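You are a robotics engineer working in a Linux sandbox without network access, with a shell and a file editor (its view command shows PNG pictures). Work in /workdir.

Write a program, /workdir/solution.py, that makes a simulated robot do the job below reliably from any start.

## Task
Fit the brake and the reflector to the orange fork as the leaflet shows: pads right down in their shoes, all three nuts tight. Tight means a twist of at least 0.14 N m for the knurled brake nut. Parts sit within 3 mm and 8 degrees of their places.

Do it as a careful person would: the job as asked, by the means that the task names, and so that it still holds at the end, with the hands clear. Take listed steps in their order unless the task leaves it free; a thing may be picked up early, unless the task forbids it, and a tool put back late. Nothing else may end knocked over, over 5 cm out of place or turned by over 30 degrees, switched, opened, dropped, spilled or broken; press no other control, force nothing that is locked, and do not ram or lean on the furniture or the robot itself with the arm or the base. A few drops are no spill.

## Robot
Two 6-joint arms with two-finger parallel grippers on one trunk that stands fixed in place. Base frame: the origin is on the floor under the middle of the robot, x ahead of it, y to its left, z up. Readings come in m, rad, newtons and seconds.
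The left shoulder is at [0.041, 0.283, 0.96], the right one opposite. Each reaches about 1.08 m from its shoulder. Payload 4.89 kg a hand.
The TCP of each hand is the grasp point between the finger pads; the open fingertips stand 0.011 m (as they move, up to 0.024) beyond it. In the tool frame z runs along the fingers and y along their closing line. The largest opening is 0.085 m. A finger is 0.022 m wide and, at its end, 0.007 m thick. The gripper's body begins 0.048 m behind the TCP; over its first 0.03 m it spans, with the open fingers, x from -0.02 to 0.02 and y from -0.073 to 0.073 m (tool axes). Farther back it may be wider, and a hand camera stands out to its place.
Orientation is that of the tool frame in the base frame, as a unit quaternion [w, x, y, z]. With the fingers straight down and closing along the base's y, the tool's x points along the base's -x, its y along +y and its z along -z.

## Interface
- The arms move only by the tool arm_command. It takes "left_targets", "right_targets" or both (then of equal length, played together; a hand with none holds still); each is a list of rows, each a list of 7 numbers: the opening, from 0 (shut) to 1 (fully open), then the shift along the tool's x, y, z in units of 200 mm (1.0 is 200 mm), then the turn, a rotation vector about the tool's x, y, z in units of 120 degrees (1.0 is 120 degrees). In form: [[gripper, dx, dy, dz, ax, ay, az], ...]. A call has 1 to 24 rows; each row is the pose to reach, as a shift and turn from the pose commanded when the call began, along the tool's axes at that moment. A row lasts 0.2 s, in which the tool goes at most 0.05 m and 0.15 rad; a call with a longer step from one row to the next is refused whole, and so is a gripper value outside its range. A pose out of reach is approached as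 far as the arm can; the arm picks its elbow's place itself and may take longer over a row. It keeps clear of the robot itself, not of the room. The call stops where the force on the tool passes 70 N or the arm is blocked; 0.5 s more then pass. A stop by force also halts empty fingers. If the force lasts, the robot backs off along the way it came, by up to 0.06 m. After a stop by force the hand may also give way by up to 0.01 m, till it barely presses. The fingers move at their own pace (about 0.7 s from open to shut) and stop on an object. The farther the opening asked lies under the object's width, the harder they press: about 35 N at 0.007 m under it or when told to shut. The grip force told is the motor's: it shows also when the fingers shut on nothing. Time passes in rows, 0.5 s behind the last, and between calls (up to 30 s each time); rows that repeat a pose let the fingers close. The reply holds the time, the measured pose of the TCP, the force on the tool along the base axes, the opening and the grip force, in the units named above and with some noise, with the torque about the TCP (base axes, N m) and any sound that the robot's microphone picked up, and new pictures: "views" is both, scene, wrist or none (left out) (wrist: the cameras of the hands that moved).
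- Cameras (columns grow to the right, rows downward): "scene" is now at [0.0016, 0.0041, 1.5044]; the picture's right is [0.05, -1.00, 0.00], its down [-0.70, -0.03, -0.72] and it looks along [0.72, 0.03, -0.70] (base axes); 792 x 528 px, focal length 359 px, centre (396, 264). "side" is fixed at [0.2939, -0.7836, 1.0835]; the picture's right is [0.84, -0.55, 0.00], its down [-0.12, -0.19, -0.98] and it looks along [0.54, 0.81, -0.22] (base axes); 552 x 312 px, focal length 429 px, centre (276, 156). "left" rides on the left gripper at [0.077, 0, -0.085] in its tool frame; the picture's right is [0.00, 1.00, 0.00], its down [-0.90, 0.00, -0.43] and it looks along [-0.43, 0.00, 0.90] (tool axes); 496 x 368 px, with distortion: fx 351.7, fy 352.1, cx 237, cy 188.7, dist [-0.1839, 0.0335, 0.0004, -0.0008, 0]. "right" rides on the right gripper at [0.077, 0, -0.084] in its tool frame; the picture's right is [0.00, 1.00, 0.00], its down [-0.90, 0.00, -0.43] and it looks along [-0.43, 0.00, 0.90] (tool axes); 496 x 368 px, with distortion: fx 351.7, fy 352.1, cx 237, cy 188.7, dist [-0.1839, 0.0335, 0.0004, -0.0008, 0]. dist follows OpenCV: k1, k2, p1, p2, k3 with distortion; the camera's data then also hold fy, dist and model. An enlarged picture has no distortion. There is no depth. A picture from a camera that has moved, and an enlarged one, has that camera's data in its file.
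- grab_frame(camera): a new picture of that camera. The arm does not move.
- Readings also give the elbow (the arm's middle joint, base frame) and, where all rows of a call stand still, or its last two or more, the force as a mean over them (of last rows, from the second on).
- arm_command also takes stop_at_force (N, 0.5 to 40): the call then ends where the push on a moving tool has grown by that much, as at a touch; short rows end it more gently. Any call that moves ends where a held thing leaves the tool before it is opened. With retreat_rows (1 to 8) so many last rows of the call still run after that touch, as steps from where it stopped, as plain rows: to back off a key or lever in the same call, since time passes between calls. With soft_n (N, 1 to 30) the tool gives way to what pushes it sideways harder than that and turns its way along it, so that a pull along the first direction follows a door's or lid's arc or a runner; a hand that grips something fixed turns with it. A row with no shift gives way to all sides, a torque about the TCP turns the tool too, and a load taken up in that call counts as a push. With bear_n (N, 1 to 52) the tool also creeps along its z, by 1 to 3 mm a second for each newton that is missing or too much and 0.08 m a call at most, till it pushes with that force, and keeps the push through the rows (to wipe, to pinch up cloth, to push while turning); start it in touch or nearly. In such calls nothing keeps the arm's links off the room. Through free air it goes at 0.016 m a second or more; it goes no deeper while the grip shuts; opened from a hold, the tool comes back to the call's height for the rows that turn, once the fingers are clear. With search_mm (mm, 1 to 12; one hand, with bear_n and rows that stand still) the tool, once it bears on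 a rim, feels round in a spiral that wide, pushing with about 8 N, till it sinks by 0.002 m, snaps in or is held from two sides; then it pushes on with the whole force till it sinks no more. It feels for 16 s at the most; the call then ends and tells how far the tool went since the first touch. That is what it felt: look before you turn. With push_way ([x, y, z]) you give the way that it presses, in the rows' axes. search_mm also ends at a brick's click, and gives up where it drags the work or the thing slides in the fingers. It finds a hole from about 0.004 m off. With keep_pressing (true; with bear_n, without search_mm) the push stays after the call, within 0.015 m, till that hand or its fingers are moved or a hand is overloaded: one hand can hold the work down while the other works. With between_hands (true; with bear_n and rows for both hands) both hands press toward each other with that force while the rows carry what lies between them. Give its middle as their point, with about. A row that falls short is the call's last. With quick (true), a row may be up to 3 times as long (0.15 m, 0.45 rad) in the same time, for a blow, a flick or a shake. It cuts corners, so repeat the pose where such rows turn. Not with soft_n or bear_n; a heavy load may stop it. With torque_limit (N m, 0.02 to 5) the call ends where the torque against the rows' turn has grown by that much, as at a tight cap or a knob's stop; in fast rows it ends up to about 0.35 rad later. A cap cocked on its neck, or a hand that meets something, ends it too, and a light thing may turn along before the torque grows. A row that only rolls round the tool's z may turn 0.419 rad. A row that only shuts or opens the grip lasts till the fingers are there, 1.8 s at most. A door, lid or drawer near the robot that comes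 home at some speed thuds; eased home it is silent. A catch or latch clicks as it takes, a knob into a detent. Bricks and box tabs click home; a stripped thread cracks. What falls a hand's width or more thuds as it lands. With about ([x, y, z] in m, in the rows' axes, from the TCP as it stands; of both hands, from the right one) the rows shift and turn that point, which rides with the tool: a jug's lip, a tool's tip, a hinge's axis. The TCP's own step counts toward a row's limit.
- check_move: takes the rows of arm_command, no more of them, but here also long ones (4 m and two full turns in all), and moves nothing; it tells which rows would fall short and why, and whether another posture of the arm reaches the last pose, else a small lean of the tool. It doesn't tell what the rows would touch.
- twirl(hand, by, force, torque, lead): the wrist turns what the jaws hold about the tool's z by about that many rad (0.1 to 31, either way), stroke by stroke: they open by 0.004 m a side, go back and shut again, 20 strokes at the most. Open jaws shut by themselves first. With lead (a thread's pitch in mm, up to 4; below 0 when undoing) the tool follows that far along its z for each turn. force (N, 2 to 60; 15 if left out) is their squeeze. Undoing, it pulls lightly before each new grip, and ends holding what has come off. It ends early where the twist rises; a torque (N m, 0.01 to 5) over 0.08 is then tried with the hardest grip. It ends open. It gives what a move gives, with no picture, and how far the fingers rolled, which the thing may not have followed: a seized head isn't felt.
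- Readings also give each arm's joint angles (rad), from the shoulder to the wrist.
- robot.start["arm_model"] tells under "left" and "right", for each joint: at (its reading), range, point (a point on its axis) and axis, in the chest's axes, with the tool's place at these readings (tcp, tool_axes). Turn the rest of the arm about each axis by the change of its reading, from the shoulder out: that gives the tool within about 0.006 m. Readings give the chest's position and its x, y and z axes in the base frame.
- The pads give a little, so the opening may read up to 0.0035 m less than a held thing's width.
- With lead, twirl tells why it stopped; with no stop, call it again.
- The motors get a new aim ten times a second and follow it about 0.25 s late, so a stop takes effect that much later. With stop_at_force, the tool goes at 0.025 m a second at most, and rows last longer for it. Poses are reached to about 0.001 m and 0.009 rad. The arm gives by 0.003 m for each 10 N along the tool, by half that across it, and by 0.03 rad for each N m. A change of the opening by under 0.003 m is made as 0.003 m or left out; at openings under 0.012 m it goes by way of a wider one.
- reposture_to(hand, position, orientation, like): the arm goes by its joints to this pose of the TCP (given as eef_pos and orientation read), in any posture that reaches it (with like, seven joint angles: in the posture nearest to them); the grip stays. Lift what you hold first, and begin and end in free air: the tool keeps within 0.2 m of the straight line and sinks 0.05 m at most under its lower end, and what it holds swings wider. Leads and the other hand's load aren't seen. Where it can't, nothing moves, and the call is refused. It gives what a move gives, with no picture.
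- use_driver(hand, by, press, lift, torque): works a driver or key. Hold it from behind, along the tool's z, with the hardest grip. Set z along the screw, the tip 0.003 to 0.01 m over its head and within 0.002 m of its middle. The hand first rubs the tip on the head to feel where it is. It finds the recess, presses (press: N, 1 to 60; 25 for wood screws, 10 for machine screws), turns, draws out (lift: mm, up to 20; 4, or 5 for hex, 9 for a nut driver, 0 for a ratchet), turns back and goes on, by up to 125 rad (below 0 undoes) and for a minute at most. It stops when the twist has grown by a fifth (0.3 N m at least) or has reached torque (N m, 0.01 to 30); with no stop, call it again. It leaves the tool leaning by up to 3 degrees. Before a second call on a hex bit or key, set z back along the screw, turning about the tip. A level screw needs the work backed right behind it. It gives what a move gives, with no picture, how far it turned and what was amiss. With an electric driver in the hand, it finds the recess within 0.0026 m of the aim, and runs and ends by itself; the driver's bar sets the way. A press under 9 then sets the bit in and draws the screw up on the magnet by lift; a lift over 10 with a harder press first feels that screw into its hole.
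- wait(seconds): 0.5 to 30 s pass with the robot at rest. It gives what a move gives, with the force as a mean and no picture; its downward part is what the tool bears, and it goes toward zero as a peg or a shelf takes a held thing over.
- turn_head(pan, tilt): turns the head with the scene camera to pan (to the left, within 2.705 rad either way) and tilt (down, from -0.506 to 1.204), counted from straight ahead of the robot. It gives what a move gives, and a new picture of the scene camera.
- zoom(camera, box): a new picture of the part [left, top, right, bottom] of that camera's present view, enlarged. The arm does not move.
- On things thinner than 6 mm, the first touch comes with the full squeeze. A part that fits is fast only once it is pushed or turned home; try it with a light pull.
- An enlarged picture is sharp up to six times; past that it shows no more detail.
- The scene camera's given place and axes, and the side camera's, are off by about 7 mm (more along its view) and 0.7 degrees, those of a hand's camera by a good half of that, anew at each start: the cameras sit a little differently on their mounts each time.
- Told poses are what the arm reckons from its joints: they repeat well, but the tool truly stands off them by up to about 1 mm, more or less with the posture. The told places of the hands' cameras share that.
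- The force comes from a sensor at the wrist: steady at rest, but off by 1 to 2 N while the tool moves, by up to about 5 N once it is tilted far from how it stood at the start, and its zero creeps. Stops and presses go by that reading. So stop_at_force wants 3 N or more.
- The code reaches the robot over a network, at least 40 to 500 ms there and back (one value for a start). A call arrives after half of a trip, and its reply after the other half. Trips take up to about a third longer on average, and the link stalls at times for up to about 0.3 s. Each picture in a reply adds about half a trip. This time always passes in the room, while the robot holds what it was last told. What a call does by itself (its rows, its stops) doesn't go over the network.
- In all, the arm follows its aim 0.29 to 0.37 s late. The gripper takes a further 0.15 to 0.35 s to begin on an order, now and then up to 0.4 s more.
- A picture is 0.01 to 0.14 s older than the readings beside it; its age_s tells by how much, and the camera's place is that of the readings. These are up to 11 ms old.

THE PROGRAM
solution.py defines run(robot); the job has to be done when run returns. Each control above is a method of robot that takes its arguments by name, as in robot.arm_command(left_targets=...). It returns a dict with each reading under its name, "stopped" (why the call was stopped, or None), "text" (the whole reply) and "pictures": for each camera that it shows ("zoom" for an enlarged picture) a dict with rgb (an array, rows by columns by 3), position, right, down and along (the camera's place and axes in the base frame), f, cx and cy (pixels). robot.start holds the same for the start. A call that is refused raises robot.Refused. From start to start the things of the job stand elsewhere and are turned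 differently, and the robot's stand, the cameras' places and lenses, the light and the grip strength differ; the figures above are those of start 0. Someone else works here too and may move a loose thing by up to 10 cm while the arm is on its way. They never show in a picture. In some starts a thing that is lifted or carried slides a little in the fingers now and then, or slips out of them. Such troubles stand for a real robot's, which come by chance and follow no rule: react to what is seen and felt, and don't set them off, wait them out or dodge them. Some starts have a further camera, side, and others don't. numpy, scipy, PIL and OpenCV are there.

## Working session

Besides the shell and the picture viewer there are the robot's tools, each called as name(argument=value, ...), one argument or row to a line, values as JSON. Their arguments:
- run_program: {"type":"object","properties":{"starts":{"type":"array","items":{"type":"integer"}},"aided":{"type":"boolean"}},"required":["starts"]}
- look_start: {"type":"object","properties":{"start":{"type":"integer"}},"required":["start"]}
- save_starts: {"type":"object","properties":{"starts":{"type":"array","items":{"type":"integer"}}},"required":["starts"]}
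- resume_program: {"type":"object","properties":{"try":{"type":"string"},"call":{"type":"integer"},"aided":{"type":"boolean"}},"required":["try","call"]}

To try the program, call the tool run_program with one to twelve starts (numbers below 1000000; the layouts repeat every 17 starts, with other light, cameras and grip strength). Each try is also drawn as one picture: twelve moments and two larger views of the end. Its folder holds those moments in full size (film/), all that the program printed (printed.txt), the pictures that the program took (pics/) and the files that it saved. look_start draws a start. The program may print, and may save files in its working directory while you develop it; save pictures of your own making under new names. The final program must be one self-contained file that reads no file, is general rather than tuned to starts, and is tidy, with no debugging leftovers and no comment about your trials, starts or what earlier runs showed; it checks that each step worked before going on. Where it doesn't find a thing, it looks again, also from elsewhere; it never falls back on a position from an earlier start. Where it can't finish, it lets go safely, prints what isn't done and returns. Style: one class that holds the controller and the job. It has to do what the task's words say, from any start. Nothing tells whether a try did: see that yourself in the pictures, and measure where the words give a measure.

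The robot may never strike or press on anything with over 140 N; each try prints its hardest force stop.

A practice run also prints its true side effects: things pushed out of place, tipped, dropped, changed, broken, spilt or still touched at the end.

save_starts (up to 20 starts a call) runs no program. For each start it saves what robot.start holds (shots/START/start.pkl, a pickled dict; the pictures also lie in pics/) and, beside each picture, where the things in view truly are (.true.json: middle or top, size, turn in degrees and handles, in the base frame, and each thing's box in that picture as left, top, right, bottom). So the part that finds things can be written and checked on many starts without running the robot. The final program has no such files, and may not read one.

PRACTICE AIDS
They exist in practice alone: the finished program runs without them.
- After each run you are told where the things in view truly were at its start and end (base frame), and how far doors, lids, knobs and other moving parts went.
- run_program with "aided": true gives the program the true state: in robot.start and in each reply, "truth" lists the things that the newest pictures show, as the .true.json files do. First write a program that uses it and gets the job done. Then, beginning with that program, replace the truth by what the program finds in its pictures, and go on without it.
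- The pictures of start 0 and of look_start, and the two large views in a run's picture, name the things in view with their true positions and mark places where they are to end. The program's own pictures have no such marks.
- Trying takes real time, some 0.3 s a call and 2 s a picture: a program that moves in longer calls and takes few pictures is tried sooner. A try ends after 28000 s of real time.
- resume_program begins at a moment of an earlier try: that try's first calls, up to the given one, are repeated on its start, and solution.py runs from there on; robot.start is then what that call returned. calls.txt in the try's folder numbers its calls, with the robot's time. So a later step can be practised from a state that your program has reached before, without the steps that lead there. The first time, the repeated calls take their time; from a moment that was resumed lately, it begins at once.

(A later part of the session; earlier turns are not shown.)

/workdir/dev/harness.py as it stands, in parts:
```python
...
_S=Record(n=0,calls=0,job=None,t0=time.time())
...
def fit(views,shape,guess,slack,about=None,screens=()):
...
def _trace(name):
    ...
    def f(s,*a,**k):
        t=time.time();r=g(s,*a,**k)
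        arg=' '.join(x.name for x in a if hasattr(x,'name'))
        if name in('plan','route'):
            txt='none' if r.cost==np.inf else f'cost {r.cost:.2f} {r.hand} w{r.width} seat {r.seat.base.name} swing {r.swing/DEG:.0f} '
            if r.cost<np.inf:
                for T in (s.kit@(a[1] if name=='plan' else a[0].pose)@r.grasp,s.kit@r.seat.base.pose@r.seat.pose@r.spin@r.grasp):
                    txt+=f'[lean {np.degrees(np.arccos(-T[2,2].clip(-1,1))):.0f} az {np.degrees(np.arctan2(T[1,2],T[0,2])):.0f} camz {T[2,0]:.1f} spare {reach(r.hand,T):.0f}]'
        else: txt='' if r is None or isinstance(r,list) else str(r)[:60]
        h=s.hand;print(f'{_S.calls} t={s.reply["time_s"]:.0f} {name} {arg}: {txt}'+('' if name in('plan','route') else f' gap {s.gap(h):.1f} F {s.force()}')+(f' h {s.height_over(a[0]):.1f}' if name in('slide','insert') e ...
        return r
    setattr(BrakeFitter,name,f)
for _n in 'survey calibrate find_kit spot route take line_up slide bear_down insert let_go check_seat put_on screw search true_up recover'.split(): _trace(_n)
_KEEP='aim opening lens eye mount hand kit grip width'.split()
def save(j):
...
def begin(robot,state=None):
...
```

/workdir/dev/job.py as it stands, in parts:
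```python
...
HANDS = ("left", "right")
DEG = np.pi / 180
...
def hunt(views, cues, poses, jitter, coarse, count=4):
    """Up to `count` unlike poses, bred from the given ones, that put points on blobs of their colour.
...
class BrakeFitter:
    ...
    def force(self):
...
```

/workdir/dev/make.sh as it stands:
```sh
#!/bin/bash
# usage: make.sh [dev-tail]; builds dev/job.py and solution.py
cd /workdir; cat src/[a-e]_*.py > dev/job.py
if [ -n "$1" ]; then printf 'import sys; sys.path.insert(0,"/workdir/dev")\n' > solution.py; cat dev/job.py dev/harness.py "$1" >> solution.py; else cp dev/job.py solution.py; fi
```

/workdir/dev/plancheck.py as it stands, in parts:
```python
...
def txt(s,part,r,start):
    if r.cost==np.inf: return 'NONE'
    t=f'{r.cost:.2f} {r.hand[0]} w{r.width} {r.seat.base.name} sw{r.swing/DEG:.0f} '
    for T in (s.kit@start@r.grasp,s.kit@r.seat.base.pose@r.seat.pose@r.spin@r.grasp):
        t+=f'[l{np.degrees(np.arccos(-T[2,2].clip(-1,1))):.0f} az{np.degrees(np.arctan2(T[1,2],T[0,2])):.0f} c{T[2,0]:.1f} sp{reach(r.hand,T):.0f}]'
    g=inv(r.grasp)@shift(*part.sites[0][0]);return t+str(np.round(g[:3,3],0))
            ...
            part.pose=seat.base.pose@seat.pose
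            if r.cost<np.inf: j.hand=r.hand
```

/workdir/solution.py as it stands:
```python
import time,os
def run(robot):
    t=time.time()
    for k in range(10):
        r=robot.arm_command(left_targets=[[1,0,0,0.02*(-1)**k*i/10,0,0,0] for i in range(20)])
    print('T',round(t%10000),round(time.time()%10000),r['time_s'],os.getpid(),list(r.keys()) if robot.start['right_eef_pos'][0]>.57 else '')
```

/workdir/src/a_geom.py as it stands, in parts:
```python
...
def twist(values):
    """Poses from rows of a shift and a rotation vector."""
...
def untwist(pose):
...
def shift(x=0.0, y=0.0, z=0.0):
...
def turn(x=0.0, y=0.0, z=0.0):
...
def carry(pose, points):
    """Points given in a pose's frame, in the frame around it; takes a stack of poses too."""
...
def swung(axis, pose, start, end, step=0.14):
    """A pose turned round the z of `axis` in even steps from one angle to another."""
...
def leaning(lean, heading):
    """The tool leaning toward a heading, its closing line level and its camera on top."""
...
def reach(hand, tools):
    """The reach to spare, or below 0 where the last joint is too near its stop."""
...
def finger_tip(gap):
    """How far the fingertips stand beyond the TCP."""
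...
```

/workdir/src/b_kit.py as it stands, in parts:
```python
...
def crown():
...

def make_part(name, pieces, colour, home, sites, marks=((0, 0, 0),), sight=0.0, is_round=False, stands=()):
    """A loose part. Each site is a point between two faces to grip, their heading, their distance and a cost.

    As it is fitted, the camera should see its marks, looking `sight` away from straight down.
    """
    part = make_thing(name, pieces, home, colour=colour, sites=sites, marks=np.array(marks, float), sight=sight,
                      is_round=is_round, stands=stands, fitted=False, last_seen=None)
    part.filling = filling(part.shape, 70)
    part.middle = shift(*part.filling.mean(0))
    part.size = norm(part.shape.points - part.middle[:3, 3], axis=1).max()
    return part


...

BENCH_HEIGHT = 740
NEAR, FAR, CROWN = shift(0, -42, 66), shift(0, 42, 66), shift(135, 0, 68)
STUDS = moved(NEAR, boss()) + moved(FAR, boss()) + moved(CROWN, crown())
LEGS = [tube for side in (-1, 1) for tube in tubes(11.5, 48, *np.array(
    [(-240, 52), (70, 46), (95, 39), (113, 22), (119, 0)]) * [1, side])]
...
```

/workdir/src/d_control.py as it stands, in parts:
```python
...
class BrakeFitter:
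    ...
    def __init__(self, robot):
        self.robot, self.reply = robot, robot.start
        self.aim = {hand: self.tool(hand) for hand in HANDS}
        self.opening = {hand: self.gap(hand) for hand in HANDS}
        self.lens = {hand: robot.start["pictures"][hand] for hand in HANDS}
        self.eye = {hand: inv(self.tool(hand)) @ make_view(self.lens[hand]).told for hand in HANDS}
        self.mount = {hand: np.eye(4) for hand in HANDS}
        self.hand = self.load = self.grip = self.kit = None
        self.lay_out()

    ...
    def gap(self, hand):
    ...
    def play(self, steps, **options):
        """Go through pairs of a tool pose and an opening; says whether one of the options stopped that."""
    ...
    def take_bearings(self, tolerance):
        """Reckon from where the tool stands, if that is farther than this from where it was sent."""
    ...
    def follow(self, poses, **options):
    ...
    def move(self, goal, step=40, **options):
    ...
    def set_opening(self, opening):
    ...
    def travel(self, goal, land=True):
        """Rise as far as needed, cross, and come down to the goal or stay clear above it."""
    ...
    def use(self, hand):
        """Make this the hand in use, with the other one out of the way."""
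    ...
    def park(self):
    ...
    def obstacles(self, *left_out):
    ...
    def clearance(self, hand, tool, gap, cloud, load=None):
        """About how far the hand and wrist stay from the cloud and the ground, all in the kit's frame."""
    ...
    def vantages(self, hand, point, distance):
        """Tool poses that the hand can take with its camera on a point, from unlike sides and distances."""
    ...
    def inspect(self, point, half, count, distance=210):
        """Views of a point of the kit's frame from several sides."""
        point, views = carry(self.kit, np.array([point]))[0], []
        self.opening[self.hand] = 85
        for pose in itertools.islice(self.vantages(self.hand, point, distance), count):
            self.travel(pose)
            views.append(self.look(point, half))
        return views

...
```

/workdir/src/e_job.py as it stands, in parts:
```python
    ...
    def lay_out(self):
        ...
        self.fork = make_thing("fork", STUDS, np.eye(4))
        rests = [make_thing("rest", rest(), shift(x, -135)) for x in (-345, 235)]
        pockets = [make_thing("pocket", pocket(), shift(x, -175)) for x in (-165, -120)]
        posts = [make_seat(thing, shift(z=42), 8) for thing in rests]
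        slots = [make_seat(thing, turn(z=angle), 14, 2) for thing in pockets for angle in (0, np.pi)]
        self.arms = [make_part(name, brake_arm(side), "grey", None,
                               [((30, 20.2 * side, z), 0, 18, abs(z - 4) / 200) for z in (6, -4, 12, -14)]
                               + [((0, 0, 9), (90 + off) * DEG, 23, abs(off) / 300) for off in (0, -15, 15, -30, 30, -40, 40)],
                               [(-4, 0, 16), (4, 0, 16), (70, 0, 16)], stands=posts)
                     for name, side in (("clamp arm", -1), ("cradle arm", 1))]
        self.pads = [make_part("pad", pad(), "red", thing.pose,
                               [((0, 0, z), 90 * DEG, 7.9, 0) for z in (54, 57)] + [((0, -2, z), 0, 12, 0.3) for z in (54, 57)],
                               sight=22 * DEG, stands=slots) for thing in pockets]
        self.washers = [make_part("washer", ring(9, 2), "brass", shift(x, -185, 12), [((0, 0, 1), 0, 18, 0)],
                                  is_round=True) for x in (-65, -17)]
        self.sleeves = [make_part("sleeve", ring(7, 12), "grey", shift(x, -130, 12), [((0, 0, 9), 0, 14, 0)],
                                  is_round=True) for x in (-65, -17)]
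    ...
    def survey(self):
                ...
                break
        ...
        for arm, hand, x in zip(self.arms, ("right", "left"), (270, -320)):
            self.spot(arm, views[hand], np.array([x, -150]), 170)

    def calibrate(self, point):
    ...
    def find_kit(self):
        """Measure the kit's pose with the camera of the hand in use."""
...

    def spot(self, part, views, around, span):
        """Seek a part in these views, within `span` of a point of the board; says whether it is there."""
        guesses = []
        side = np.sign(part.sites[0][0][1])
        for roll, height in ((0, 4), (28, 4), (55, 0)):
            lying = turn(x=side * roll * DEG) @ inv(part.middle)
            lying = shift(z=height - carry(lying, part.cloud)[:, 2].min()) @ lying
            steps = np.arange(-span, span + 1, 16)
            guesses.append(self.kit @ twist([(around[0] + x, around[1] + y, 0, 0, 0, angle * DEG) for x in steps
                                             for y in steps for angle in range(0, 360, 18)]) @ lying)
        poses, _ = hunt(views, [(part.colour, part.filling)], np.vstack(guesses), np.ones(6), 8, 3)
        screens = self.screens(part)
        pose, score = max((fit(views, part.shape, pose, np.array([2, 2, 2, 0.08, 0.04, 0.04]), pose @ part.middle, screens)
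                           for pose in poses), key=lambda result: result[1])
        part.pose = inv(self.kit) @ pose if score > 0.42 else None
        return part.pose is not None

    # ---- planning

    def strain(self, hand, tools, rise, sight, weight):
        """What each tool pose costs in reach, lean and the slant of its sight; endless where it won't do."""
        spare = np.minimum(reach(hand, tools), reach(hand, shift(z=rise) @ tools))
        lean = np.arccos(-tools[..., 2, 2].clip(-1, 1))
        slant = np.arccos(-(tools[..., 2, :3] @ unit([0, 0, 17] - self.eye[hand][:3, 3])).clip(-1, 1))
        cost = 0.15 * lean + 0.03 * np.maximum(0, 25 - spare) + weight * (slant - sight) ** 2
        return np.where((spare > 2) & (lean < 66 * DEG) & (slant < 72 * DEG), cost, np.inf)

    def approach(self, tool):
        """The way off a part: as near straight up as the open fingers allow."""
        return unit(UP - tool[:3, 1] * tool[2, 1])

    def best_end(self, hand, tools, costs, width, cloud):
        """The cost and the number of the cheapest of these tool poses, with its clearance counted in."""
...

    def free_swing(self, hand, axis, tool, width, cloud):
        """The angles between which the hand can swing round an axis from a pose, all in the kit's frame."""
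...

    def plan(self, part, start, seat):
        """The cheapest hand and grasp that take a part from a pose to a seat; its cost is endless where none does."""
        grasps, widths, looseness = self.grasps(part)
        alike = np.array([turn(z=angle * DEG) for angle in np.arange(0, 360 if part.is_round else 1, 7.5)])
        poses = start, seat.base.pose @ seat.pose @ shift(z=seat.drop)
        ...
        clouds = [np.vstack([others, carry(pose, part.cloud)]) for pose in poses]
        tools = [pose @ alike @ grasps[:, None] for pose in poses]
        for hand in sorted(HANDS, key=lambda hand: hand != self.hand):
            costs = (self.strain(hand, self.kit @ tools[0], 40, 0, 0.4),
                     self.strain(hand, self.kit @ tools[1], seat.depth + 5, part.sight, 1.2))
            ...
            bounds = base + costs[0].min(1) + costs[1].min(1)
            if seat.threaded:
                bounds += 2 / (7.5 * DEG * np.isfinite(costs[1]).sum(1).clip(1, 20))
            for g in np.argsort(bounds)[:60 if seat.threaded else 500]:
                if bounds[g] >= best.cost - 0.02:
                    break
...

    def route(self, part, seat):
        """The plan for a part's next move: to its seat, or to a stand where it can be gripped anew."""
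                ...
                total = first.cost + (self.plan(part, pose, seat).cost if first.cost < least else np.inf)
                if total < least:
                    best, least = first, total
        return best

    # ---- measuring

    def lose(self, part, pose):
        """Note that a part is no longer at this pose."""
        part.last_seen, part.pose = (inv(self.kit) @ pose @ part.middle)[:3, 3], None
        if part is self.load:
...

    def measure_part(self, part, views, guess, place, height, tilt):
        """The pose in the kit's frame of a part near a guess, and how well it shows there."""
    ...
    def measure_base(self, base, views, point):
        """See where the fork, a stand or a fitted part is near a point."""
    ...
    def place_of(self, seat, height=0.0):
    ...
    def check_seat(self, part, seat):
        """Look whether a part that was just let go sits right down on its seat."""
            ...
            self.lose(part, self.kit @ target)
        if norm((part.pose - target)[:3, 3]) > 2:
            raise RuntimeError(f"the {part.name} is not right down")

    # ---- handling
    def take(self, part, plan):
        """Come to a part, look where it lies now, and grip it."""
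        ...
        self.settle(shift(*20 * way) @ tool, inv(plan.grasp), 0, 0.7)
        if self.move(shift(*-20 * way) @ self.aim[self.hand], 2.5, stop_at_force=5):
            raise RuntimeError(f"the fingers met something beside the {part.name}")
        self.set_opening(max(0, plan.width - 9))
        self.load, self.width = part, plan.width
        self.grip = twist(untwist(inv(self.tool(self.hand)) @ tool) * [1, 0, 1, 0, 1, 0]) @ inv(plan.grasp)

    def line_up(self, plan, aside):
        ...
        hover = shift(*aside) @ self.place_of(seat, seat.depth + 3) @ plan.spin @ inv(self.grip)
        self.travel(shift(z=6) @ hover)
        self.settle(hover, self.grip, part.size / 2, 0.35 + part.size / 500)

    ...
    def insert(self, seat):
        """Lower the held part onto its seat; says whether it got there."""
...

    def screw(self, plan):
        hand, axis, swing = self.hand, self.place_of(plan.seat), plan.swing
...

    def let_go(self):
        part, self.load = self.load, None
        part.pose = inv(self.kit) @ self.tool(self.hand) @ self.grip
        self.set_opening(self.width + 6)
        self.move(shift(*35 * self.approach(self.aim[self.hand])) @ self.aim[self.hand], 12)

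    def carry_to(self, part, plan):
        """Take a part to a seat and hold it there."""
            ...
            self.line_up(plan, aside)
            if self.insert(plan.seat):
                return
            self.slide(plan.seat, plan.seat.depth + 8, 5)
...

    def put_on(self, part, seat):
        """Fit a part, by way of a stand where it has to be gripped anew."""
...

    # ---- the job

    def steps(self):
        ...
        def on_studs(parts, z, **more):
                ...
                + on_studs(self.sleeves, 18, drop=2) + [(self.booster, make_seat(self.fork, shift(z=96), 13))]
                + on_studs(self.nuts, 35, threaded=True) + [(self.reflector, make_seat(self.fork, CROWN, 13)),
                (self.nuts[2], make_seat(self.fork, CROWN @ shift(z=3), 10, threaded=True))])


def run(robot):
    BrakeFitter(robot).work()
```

```bash
cd /workdir && cp -r src src_ctx3 && python3 - <<'E'
import re
p='src/e_job.py';s=open(p).read()
def cut(a,b,new):
    global s
    i=s.index(a);j=s.index(b,i) if b else len(s);s=s[:i]+new+s[j:]
# planner
cut('    def free_swing(','    def plan(','')
s=s.replace('''        tools = [pose @ alike @ grasps[:, None] for pose in poses]
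''','''        if seat.threaded:
            clouds[1] = carry(swung(poses[1], np.eye(4), 0, FIRST_TURN, 0.3), clouds[1]).reshape(-1, 3)
        tools = [pose @ alike @ grasps[:, None] for pose in poses]
''')
cut('            costs = (self.strain(hand, self.kit @ tools[0]','    def route(','''            picking = self.strain(hand, self.kit @ tools[0], 40, 0, 0.4)
            placing = self.strain(hand, self.kit @ tools[1], seat.depth + 5, part.sight, 1.2)
            if seat.threaded:
                placing = np.max([np.roll(placing, count, 1) for count in range(round(FIRST_TURN / SPIN) + 1)], 0)
            base = looseness + 0.2 * (hand != self.hand)
            bounds = base + picking.min(1) + placing.min(1)
            for g in np.argsort(bounds)[:500]:
                if bounds[g] >= best.cost - 0.02:
                    break
                cost, first = self.best_end(hand, tools[0][g], picking[g], widths[g], clouds[0])
                more, last = self.best_end(hand, tools[1][g], placing[g], widths[g], clouds[1])
                if base[g] + cost + more < best.cost:
                    best = Record(cost=base[g] + cost + more, hand=hand, seat=seat, width=widths[g],
                                  grasp=alike[first] @ grasps[g], spin=alike[last] @ inv(alike[first]))
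        return best

    def plan_strokes(self, nut, seat):
        """The hand, its grasp at mid stroke and its swing each way that turn a nut on its stud."""
        axis, cloud, best = seat.base.pose @ seat.pose, self.obstacles(nut), Record(merit=-np.inf)
        spins = np.array([turn(z=angle) for angle in np.arange(0, 360, 5) * DEG])
        for hand, lean in itertools.product(HANDS, np.arange(-60, 61, 6) * DEG):
            side = np.copysign(11, lean)
            lowest_corner = shift(side * (abs(lean) / (45 * DEG) - 1), 0, 3)
            grasps = spins @ lowest_corner @ leaning(lean, 0) @ shift(side, 0, -finger_tip(NUT_WIDTH))
            free = np.array([reach(hand, self.kit @ tool) > 6 and reach(hand, shift(z=20) @ self.kit @ tool) > 2
                             and self.clearance(hand, tool, NUT_WIDTH + 6, cloud) > 1.8 for tool in axis @ grasps])
            for count in range(1, 9):
                free = free & np.roll(free, 1) & np.roll(free, -1)
                merit = count - 2 * abs(lean) - 2 * (hand != self.hand) - (lean < 0)
                if free.any() and merit > best.merit:
                    roomy = np.argmax(np.where(free, reach(hand, self.kit @ axis @ grasps), -1))
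                    best = Record(merit=merit, hand=hand, grasp=grasps[roomy], swing=5 * count * DEG)
        if best.merit == -np.inf:
            raise RuntimeError("no hand can turn the nut")
        return best

''')
s=s.replace("alike = np.array([turn(z=angle * DEG) for angle in np.arange(0, 360 if part.is_round else 1, 7.5)])",
            "alike = np.array([turn(z=count * SPIN) for count in range(round(2 * np.pi / SPIN) if part.is_round else 1)])")
s=s.replace('''                if total < least:
                    best, least = first, total
        return best
''','''                if total < least:
                    best, least = first, total
        if best.cost == np.inf:
            raise RuntimeError(f"no grip takes the {part.name} to its place")
        return best
''')
s=s.replace("part.last_seen, part.pose = (inv(self.kit) @ pose @ part.middle)[:3, 3], None","part.last_seen, part.pose = inv(self.kit) @ pose, None")
# spot and search
cut('    def spot(self','    # ---- planning','''    def spot(self, part, views, around, span):
        """Seek a part in these views, within `span` of a point of the board; says whether it is there."""
        steps, guesses = np.arange(-span, span + 1, np.clip(part.size / 2, 7, 16)), []
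        places = self.kit @ twist([(around[0] + x, around[1] + y, 0, 0, 0, angle * DEG) for x in steps for y in steps
                                   for angle in range(0, 360, 90 if part.is_round else 18)])
        for tilt, height in part.lying:
            lying = tilt @ inv(part.middle)
            guesses.append(places @ shift(z=height - carry(lying, part.cloud)[:, 2].min()) @ lying)
        poses, _ = hunt(views, [(part.colour, part.filling)], np.vstack(guesses), np.ones(6), 8, 3)
        screens = self.screens(part)
        pose, score = max((fit(views, part.shape, pose, np.array([2, 2, 2, 0.08, 0.04, 0.04]), pose @ part.middle, screens)
                           for pose in poses), key=lambda result: result[1])
        part.pose = inv(self.kit) @ pose if score > 0.42 else None
        return part.pose is not None

    def search(self, part):
        """Find a part: first where it was last seen, then all over the board."""
        last = (part.last_seen @ part.middle)[:3, 3]
        places = sorted((np.array([x, y, 10]) for x in range(-360, 361, 180) for y in (-170, 0)),
                        key=lambda place: norm(place - last))
        for place in [np.r_[last[:2], min(last[2], 50)]] + places:
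            self.use(max(HANDS, key=lambda hand: len(list(self.vantages(hand, carry(self.kit, place[None])[0], 250)))
                         + (hand == self.hand)))
            views = self.inspect(place, 130, 3, 250)
            pose, score = self.measure_part(part, views, part.last_seen, 3, 2, 0.03)
            if score > 0.5:
                part.pose = pose
            if part.pose is not None or self.spot(part, views, place, 130):
                return
        raise RuntimeError(f"the {part.name} is nowhere to be seen")

''')
s=s.replace('''            self.spot(arm, views[hand], np.array([x, -150]), 170)
''','''            arm.last_seen = shift(x, -150)
            self.spot(arm, views[hand], np.array([x, -150]), 170)
''')
s=s.replace("[(-4, 0, 16), (4, 0, 16), (70, 0, 16)], stands=posts)","[(-4, 0, 16), (4, 0, 16), (70, 0, 16)], stands=posts,\n                               lying=[(turn(x=side * roll * DEG), height) for roll, height in ((0, 4), (28, 4), (55, 0))])")
s=s.replace('''        if norm((part.pose - target)[:3, 3]) > 2:
            raise RuntimeError(f"the {part.name} is not right down")
''','''
    def is_on(self, part, seat):
        """Whether a part lies right down on a seat, or a nut anywhere on its thread."""
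        off = untwist(inv(seat.base.pose @ seat.pose) @ part.pose)
        return norm(off[:2]) < 2 and off[2] < (seat.drop + 3.5 if seat.threaded else 2)
''')
s=s.replace('''        if self.move(shift(*-20 * way) @ self.aim[self.hand], 2.5, stop_at_force=5):
            raise''','''        goal = shift(*-20 * way) @ self.aim[self.hand]
        if self.move(goal, 2.5, stop_at_force=5) and norm((self.tool(self.hand) - goal)[:3, 3]) > 2:
            raise''')
s=s.replace("        self.load, self.width = part, plan.width\n","        self.load, self.width, self.taken_at = part, plan.width, inv(self.kit) @ tool\n")
s=s.replace('''        self.travel(shift(z=6) @ hover)
''','''        home = inv(self.kit) @ shift(z=seat.drop - seat.depth - 3) @ hover
        if reach(self.hand, hover) < 0 or self.clearance(self.hand, home, self.width, self.obstacles()) < -0.5:
            raise RuntimeError(f"the {part.name} has slid too far in the fingers")
        self.travel(shift(z=6) @ hover)
''')
cut('    def screw(self','    def let_go(','''    def catch_thread(self, seat):
        """Turn the nut that rests on its stud; says whether it then holds against a light pull."""
        self.follow(swung(self.place_of(seat), self.aim[self.hand], 0, -FIRST_TURN))
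        return self.move(shift(z=5) @ self.aim[self.hand], 0.8, stop_at_force=8)

    def stroke(self, axis, tool, swing, **options):
        """Swing back with the fingers open, then grip and turn clockwise; says whether an option stopped that."""
        now = untwist(inv(axis) @ self.aim[self.hand] @ inv(tool) @ axis)[5]
        self.play([(pose, NUT_WIDTH + 6) for pose in [self.aim[self.hand], *swung(axis, tool, now, swing)[1:]]])
        self.take_bearings(0.7)
        return self.play([(pose, NUT_WIDTH - 9) for pose in [self.aim[self.hand], *swung(axis, tool, swing, -swing)[1:]]],
                         **options)

    def reach_nut(self, nut, seat):
        """Bring the open fingers round a nut on its stud; gives the stud's axis, the tool's pose and its swing."""
        plan = self.plan_strokes(nut, seat)
        self.use(plan.hand)
        views = self.inspect(nut.pose[:3, 3], 35, 3, 170)
        self.measure_base(seat.base, views, (self.kit @ nut.pose)[:3, 3])
        pose, score = self.measure_part(nut, views, nut.pose, 1, 2, 0)
        if score < 0.42:
            self.lose(nut, self.kit @ nut.pose)
        nut.pose = pose
        axis = self.kit @ shift(*pose[:2, 3], (seat.base.pose @ seat.pose)[2, 3])
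        tool = axis @ plan.grasp
        self.opening[self.hand] = NUT_WIDTH + 8
        self.travel(shift(z=20) @ tool)
        if self.move(tool, 2.5, stop_at_force=5):
            raise RuntimeError("the fingers met something beside the nut")
        return axis, tool, plan.swing

    def screw(self, nut, seat):
        axis, tool, swing = self.reach_nut(nut, seat)
        for _ in range(int(((self.kit @ nut.pose - axis)[2, 3] + 2) * np.pi / swing)):
            self.stroke(axis, tool, swing)
        self.draw_off(NUT_WIDTH)
        self.check_seat(nut, seat)

    def draw_off(self, width):
        """Open the fingers from a thing of this width and take them away."""
        self.set_opening(width + 6)
        self.move(shift(*35 * self.approach(self.aim[self.hand])) @ self.aim[self.hand], 12)

''')
s=s.replace('''        self.set_opening(self.width + 6)
        self.move(shift(*35 * self.approach(self.aim[self.hand])) @ self.aim[self.hand], 12)
''','''        self.draw_off(self.width)
''')
s=s.replace("            if self.insert(plan.seat):\n","            if self.insert(plan.seat) and (not plan.seat.threaded or self.catch_thread(plan.seat)):\n")
cut('    def put_on(self','    # ---- the job','''    def recover(self):
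        """After a mishap, back off, measure the kit anew, and put back what is still held."""
        self.take_bearings(0)
        if self.load is None:
            self.draw_off(min(self.gap(self.hand), 79))
        else:
            self.move(shift(z=50) @ self.aim[self.hand], 5, stop_at_force=15)
        self.find_kit()
        if self.load is not None:
            self.travel(shift(z=20) @ self.kit @ self.taken_at)
            self.move(self.kit @ self.taken_at, 1.5, stop_at_force=4)
            self.let_go()

    def true_up(self, arm, seat):
        """Turn an arm on its boss till it points at the crown."""
        for _ in range(3):
            askew = untwist(inv(seat.pose) @ arm.pose)[5]
            if abs(askew) < 1.5 * DEG:
                return
            self.take(arm, self.route(arm, seat))
            self.follow(swung(self.place_of(seat), self.aim[self.hand], 0, -askew, 0.02))
            self.let_go()
            self.check_seat(arm, seat)

    def advance(self, part, seat):
        """Make a part's next move, to its seat or to a stand; says whether it is now fitted."""
        if part.pose is None:
            self.search(part)
        if not self.is_on(part, seat):
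            plan = self.route(part, seat)
            self.carry_to(part, plan)
            self.let_go()
            self.check_seat(part, plan.seat)
        if not self.is_on(part, seat):
            return False
        if seat.threaded:
            self.screw(part, seat)
        return True

    def put_on(self, part, seat):
        """Fit a part, trying again after each mishap."""
        trouble = None
        for _ in range(7):
            try:
                if trouble is not None:
                    self.recover()
                trouble = None
                part.fitted = self.advance(part, seat)
                if part.fitted:
                    return
            except RuntimeError as error:
                trouble = error
        raise RuntimeError(trouble or f"the {part.name} won't go right down")

''')
s=s.replace("on_studs(self.nuts, 35, threaded=True)","on_studs(self.nuts, 35, drop=4, threaded=True)").replace("shift(z=3), 10, threaded=True)","shift(z=3), 10, drop=6, threaded=True)")
s=s.replace('''

def run(robot):''','''
    def work(self):
        """Do the leaflet's steps in order, then take both hands away."""
        steps = self.steps()
        try:
            self.survey()
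            for part, seat in steps:
                self.put_on(part, seat)
                for arm, boss_seat in steps[:2]:
                    if seat.base is arm:
                        self.true_up(arm, boss_seat)
            self.park()
        except (RuntimeError, self.robot.Refused) as trouble:
            print(f"Stopped: {trouble}. Not fitted:", ", ".join(part.name for part, _ in steps if not part.fitted))


def run(robot):''')
open(p,'w').write(s)
p='src/b_kit.py';s=open(p).read()
s=s.replace("is_round=False, stands=()):","is_round=False, stands=(),\n              lying=((np.eye(4), 0),)):").replace("stands=stands, fitted","stands=stands, lying=lying, fitted")
s=s.replace("BENCH_HEIGHT = 740\n","BENCH_HEIGHT = 740\nNUT_WIDTH = 18\nSPIN, FIRST_TURN = 7.5 * DEG, 30 * DEG\n")
open(p,'w').write(s)
p='src/d_control.py';s=open(p).read()
s=s.replace('''        self.opening[self.hand] = 85
        for pose in itertools''','''        if self.load is None:
            self.opening[self.hand] = 85
        for pose in itertools''')
s=s.replace("self.hand = self.load = self.grip = self.kit = None","self.hand = self.kit = self.load = self.grip = self.width = self.taken_at = None")
open(p,'w').write(s)
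p='dev/harness.py';s=open(p).read()
s=s.replace(" swing {r.swing/DEG:.0f} '"," '").replace("        else: txt='' if r is None","        elif name=='plan_strokes': T=s.kit@a[1].base.pose@a[1].pose@r.grasp;txt=f'{r.hand} swing {r.swing/DEG:.0f} lean {np.degrees(np.arccos(-T[2,2].clip(-1,1))):.0f} az {np.degrees(np.arctan2(T[1,2],T[0,2])):.0f} camz {T[2,0]:.1f} spare {reach(r.hand,T):.0f}'\n        else: txt='' if r is None")
s=s.replace("t=time.time();r=g(s,*a,**k)\n","t=time.time()\n        try: r=g(s,*a,**k)\n        except RuntimeError as e:\n            if not hasattr(e,'told'): e.told=1;print(f'{_S.calls} t={s.reply[\"time_s\"]:.0f} TROUBLE in {name}: {e}')\n            raise\n")
s=s.replace("true_up recover'","true_up recover plan_strokes catch_thread advance'").replace("kit grip width'","kit grip width taken_at'")
open(p,'w').write(s)
p='dev/plancheck.py';s=open(p).read()
s=s.replace(" sw{r.swing/DEG:.0f} "," ").replace("            if r.cost<np.inf: j.hand=r.hand","""            j.hand=r.hand
            if seat.threaded:
                t=time.time();r=j.plan_strokes(part,seat);T=j.kit@part.pose@r.grasp;j.hand=r.hand
                print(f'     strokes {r.hand} swing {r.swing/DEG:.0f} lean {np.degrees(np.arccos(-T[2,2].clip(-1,1))):.0f} az {np.degrees(np.arctan2(T[1,2],T[0,2])):.0f} camz {T[2,0]:.1f} spare {reach(r.hand,T):.0f} {time.time()-t:.0f}s')""")
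open(p,'w').write(s)
E
dev/make.sh; cd dev; python3 plancheck.py | awk '{printf "%s; ",$0}'; echo; (python3 plancheck.py 0 > /tmp/a.txt 2>&1 &  python3 plancheck.py 11 > /tmp/b.txt 2>&1; wait); cat /tmp/a.txt /tmp/b.txt
```

```text
0 [885. -35. 739.]; 1 [885.  65. 739.]; 2 [935. 115. 739.]; 3 [935.  65. 739.]; 4 [935. 115. 739.]; 5 [935.  15. 739.]; 6 [935.  65. 739.]; 7 [885.  65. 739.]; 8 [935.  15. 739.]; 9 [935.  15. 739.]; 10 [885. 115. 739.]; 11 [985.  15. 739.]; 12 [935.  15. 739.]; 13 [885.  65. 739.]; 14 [885.  65. 739.]; 15 [935. 115. 739.]; 16 [935. 165. 739.]; 
START 0 [885. -35. 739.]
  clamp arm   0.47 l w18 fork [l32 az-90 c0.5 sp77][l32 az0 c0.5 sp58][ 1.  0. 22.] 0s
  cradle arm  0.48 l w23 fork [l32 az180 c0.5 sp69][l32 az-90 c0.5 sp79][ 24. -20.  34.] 0s
  pad         1.09 r w12.0 clamp arm [l10 az180 c0.2 sp37][l10 az-0 c0.2 sp36][-8.  0. 22.] 1s
  pad         0.58 r w7.9 cradle arm [l2 az90 c0.0 sp101][l2 az90 c0.0 sp37][-6.  0. 22.] 1s
  washer      0.54 r w18 fork [l32 az-75 c0.5 sp85][l32 az0 c0.5 sp85][-6. -0. 19.] 2s
  washer      0.54 r w18 fork [l32 az157 c0.5 sp72][l32 az82 c0.5 sp117][-6. -0. 19.] 3s
  sleeve      0.46 r w14 fork [l17 az-23 c0.3 sp137][l18 az0 c0.3 sp35][-4.  0. 17.] 1s
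  sleeve      0.46 r w14 fork [l17 az157 c0.3 sp70][l17 az67 c0.3 sp100][-4. -0. 17.] 1s
  booster     1.73 l w18.5 fork [l32 az-90 c0.5 sp150][l32 az-90 c0.5 sp70][-29.  -7.   7.] 2s
  nut         0.23 l w18 fork [l32 az15 c0.5 sp162][l32 az-45 c0.5 sp64][-2. -0. 19.] 1s
     strokes left swing 40 lean 24 az -30 camz -0.4 spare 37 1s
  nut         0.23 l w18 fork [l32 az-98 c0.5 sp125][l32 az-68 c0.5 sp117][-2. -0. 19.] 1s
     strokes left swing 40 lean 0 az -180 camz 0.0 spare 7 1s
  reflector   0.39 r w52 fork [l32 az90 c0.5 sp90][l32 az90 c0.5 sp95][ 0.  0. 12.] 0s
  nut         0.22 r w18 fork [l32 az-165 c0.5 sp64][l32 az-23 c0.5 sp156][-2.  0. 19.] 2s
     strokes right swing 40 lean 6 az -50 camz 0.1 spare 66 2s
START 11 [985.  15. 739.]
  clamp arm   0.70 r w18 fork [l40 az-90 c0.6 sp67][l40 az0 c0.6 sp28][ 0.  0. 21.] 0s
  cradle arm  2.22 l w23 fork [l25 az-165 c0.4 sp17][l25 az-75 c0.4 sp13][ 26. -12.  34.] 0s
  pad         0.15 l w7.9 pocket [l18 az-90 c0.3 sp155][l18 az90 c0.3 sp107][-1.  0. 19.] 0s
  pad         1.60 l w12.0 cradle arm [l32 az0 c0.5 sp239][l32 az0 c0.5 sp27][-6.  0. 23.] 0s
  washer      0.70 l w18 fork [l47 az-98 c0.7 sp147][l47 az-45 c0.7 sp24][-6. -0. 19.] 1s
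  washer      0.55 l w18 fork [l32 az-98 c0.5 sp128][l32 az-75 c0.5 sp29][-6. -0. 19.] 2s
  sleeve      0.66 l w14 fork [l47 az15 c0.7 sp172][l47 az-38 c0.7 sp30][-6.  0. 19.] 1s
  sleeve      0.55 l w14 fork [l32 az15 c0.5 sp129][l32 az15 c0.5 sp42][-6. -0. 19.] 1s
  booster     2.11 l w18.5 fork [l40 az-90 c0.6 sp41][l40 az-90 c0.6 sp6][-27.  -7.   4.] 0s
  nut         1.12 l w18 fork [l47 az15 c0.7 sp132][l48 az-30 c0.7 sp34][-7. -0. 20.] 1s
     strokes left swing 35 lean 54 az -25 camz -0.8 spare 44 0s
  nut         0.35 l w18 fork [l32 az-75 c0.5 sp101][l32 az-30 c0.5 sp73][-6. -0. 20.] 2s
     strokes left swing 40 lean 24 az -25 camz -0.4 spare 44 1s
  reflector   3.64 r w36 fork [l12 az0 c-0.2 sp72][l12 az0 c-0.2 sp32][-18.   4.  24.] 1s
  nut         0.23 r w18 fork [l32 az-75 c0.5 sp85][l32 az68 c0.5 sp32][-2.  0. 19.] 1s
     strokes right swing 35 lean 48 az 50 camz -0.7 spare 89 1s
```

```bash
cd /workdir && cat >> dev/harness.py <<'E'
def yaw(j,point):
    r=j.robot.grab_frame(camera=j.hand);T=r['truth']['things'] if isinstance(r['truth'],dict) else r['truth']
    T=[t for t in T if 'nut' in t['name'] and norm(1000*np.array(t['centre'][:2])-point[:2])<10]
    return (T[0]['yaw'],T[0]['centre']) if T else None
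def tz(j,axis): return j.reply[f"{j.hand}_torque"][2] + np.cross((j.tool(j.hand) - axis)[:3, 3] / 1000, j.force())[2]
def ang(j,axis,tool): return untwist(inv(axis) @ j.tool(j.hand) @ inv(tool) @ axis)[5]
E
cat > dev/y5.py <<'E'
def run(robot):
    j=begin(robot);st=j.steps();j.survey();save(j)
    j.put_on(*st[11]);save(j)
    nut,seat=st[12];plan=j.route(nut,seat);j.carry_to(nut,plan);j.let_go();j.check_seat(nut,seat);print('nut',nut.pose[:3,3],j.is_on(nut,seat));save(j)
    axis,tool,swing=j.reach_nut(nut,seat);P=axis[:3,3];h=(j.kit@nut.pose-axis)[2,3];print('h',h,yaw(j,P));H=j.hand
    def back(a):
        j.play([(p,24) for p in [j.aim[H],*swung(axis,tool,ang(j,axis,tool),a)[1:]]]);j.take_bearings(.7)
    turns=0
    while turns<h-1.0:
        back(swing);t0,f0=tz(j,axis),j.force()
        j.play([(p,9) for p in [j.aim[H],*swung(axis,tool,swing,-swing)[1:]]]);turns+=swing/np.pi
        print(f'turns {turns:.2f} t0 {t0:.2f} t1 {tz(j,axis):.2f} dF',j.force()-f0,j.reply['time_s'],round(time.time()-_S.t0))
    save(j);last=yaw(j,P);print(last);stuck=0
    def test(a,lim,gap=9,step=.14):
        back(a);t0,f0=tz(j,axis),j.force();j.set_opening(gap);t1,f1=tz(j,axis),j.force()
        s=j.follow(swung(axis,tool,a,-a,step)[1:],torque_limit=lim);t2,f2=tz(j,axis),j.force()
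        y=yaw(j,P);print(f'  lim {lim} gap {gap} stop {int(s)} went {(a-ang(j,axis,tool))/DEG:.0f} t {t0:.2f} {t1:.2f} {t2:.2f} dF',f1-f0,f2-f0,y,'grip',j.reply[H+'_grasp_force'],round(j.gap(H),1));return y
    for k in range(40):
        y=test(15*DEG,.15)
        if y and last and (last[0]-y[0])%360<20 or y and last and (last[0]-y[0])%360>340: stuck+=1
        last=y
        if stuck>=2: break
    save(j)
    print('open');[test(20*DEG,l,24) for l in (.05,.08,.12)]
    print('thresholds');[test(20*DEG,l) for l in (.15,.15,.2,.2,.25,.25,.3,.3,.4)]
    print('slow');[test(20*DEG,l,9,.04) for l in (.15,.2,.25,.3)]
    print('profile');back(20*DEG);T=[tz(j,axis)];j.set_opening(0);T.append(tz(j,axis))
    for p in swung(axis,tool,20*DEG,-20*DEG,.05)[1:]: j.follow([p]);T.append(tz(j,axis))
    for k in range(3): j.reply=j.robot.wait(seconds=.5);T.append(tz(j,axis))
    j.set_opening(24);T.append(tz(j,axis));print(np.array(T),yaw(j,P))
    print('undo');[test(-10*DEG,l,9,.04) for l in (.08,.12,.16,.2,.25,.3)]
    print('redo');[test(20*DEG,.5) for l in range(4)]
    V=axis@shift(z=3)@turn(z=np.arctan2(*(inv(axis)@tool)[1::-1,0]))@leaning(0,0)@shift(z=-finger_tip(18))
    if reach(H,V)>5:
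        back(0);j.move(shift(z=20)@tool);j.move(shift(z=20)@V);j.move(V,3)
        for q in (.2,.3,.45):
            j.reply=j.robot.twirl(hand=H,by=2,force=35,torque=q,lead=1);print('TWIRL',q,j.reply['text'][:420],yaw(j,P))
        j.aim[H]=j.tool(H)
    j.draw_off(18);j.check_seat(nut,seat);print(nut.pose[:3,3])
    print('\n'*45)
E
dev/make.sh dev/y5.py
```

```text
(no output)
```

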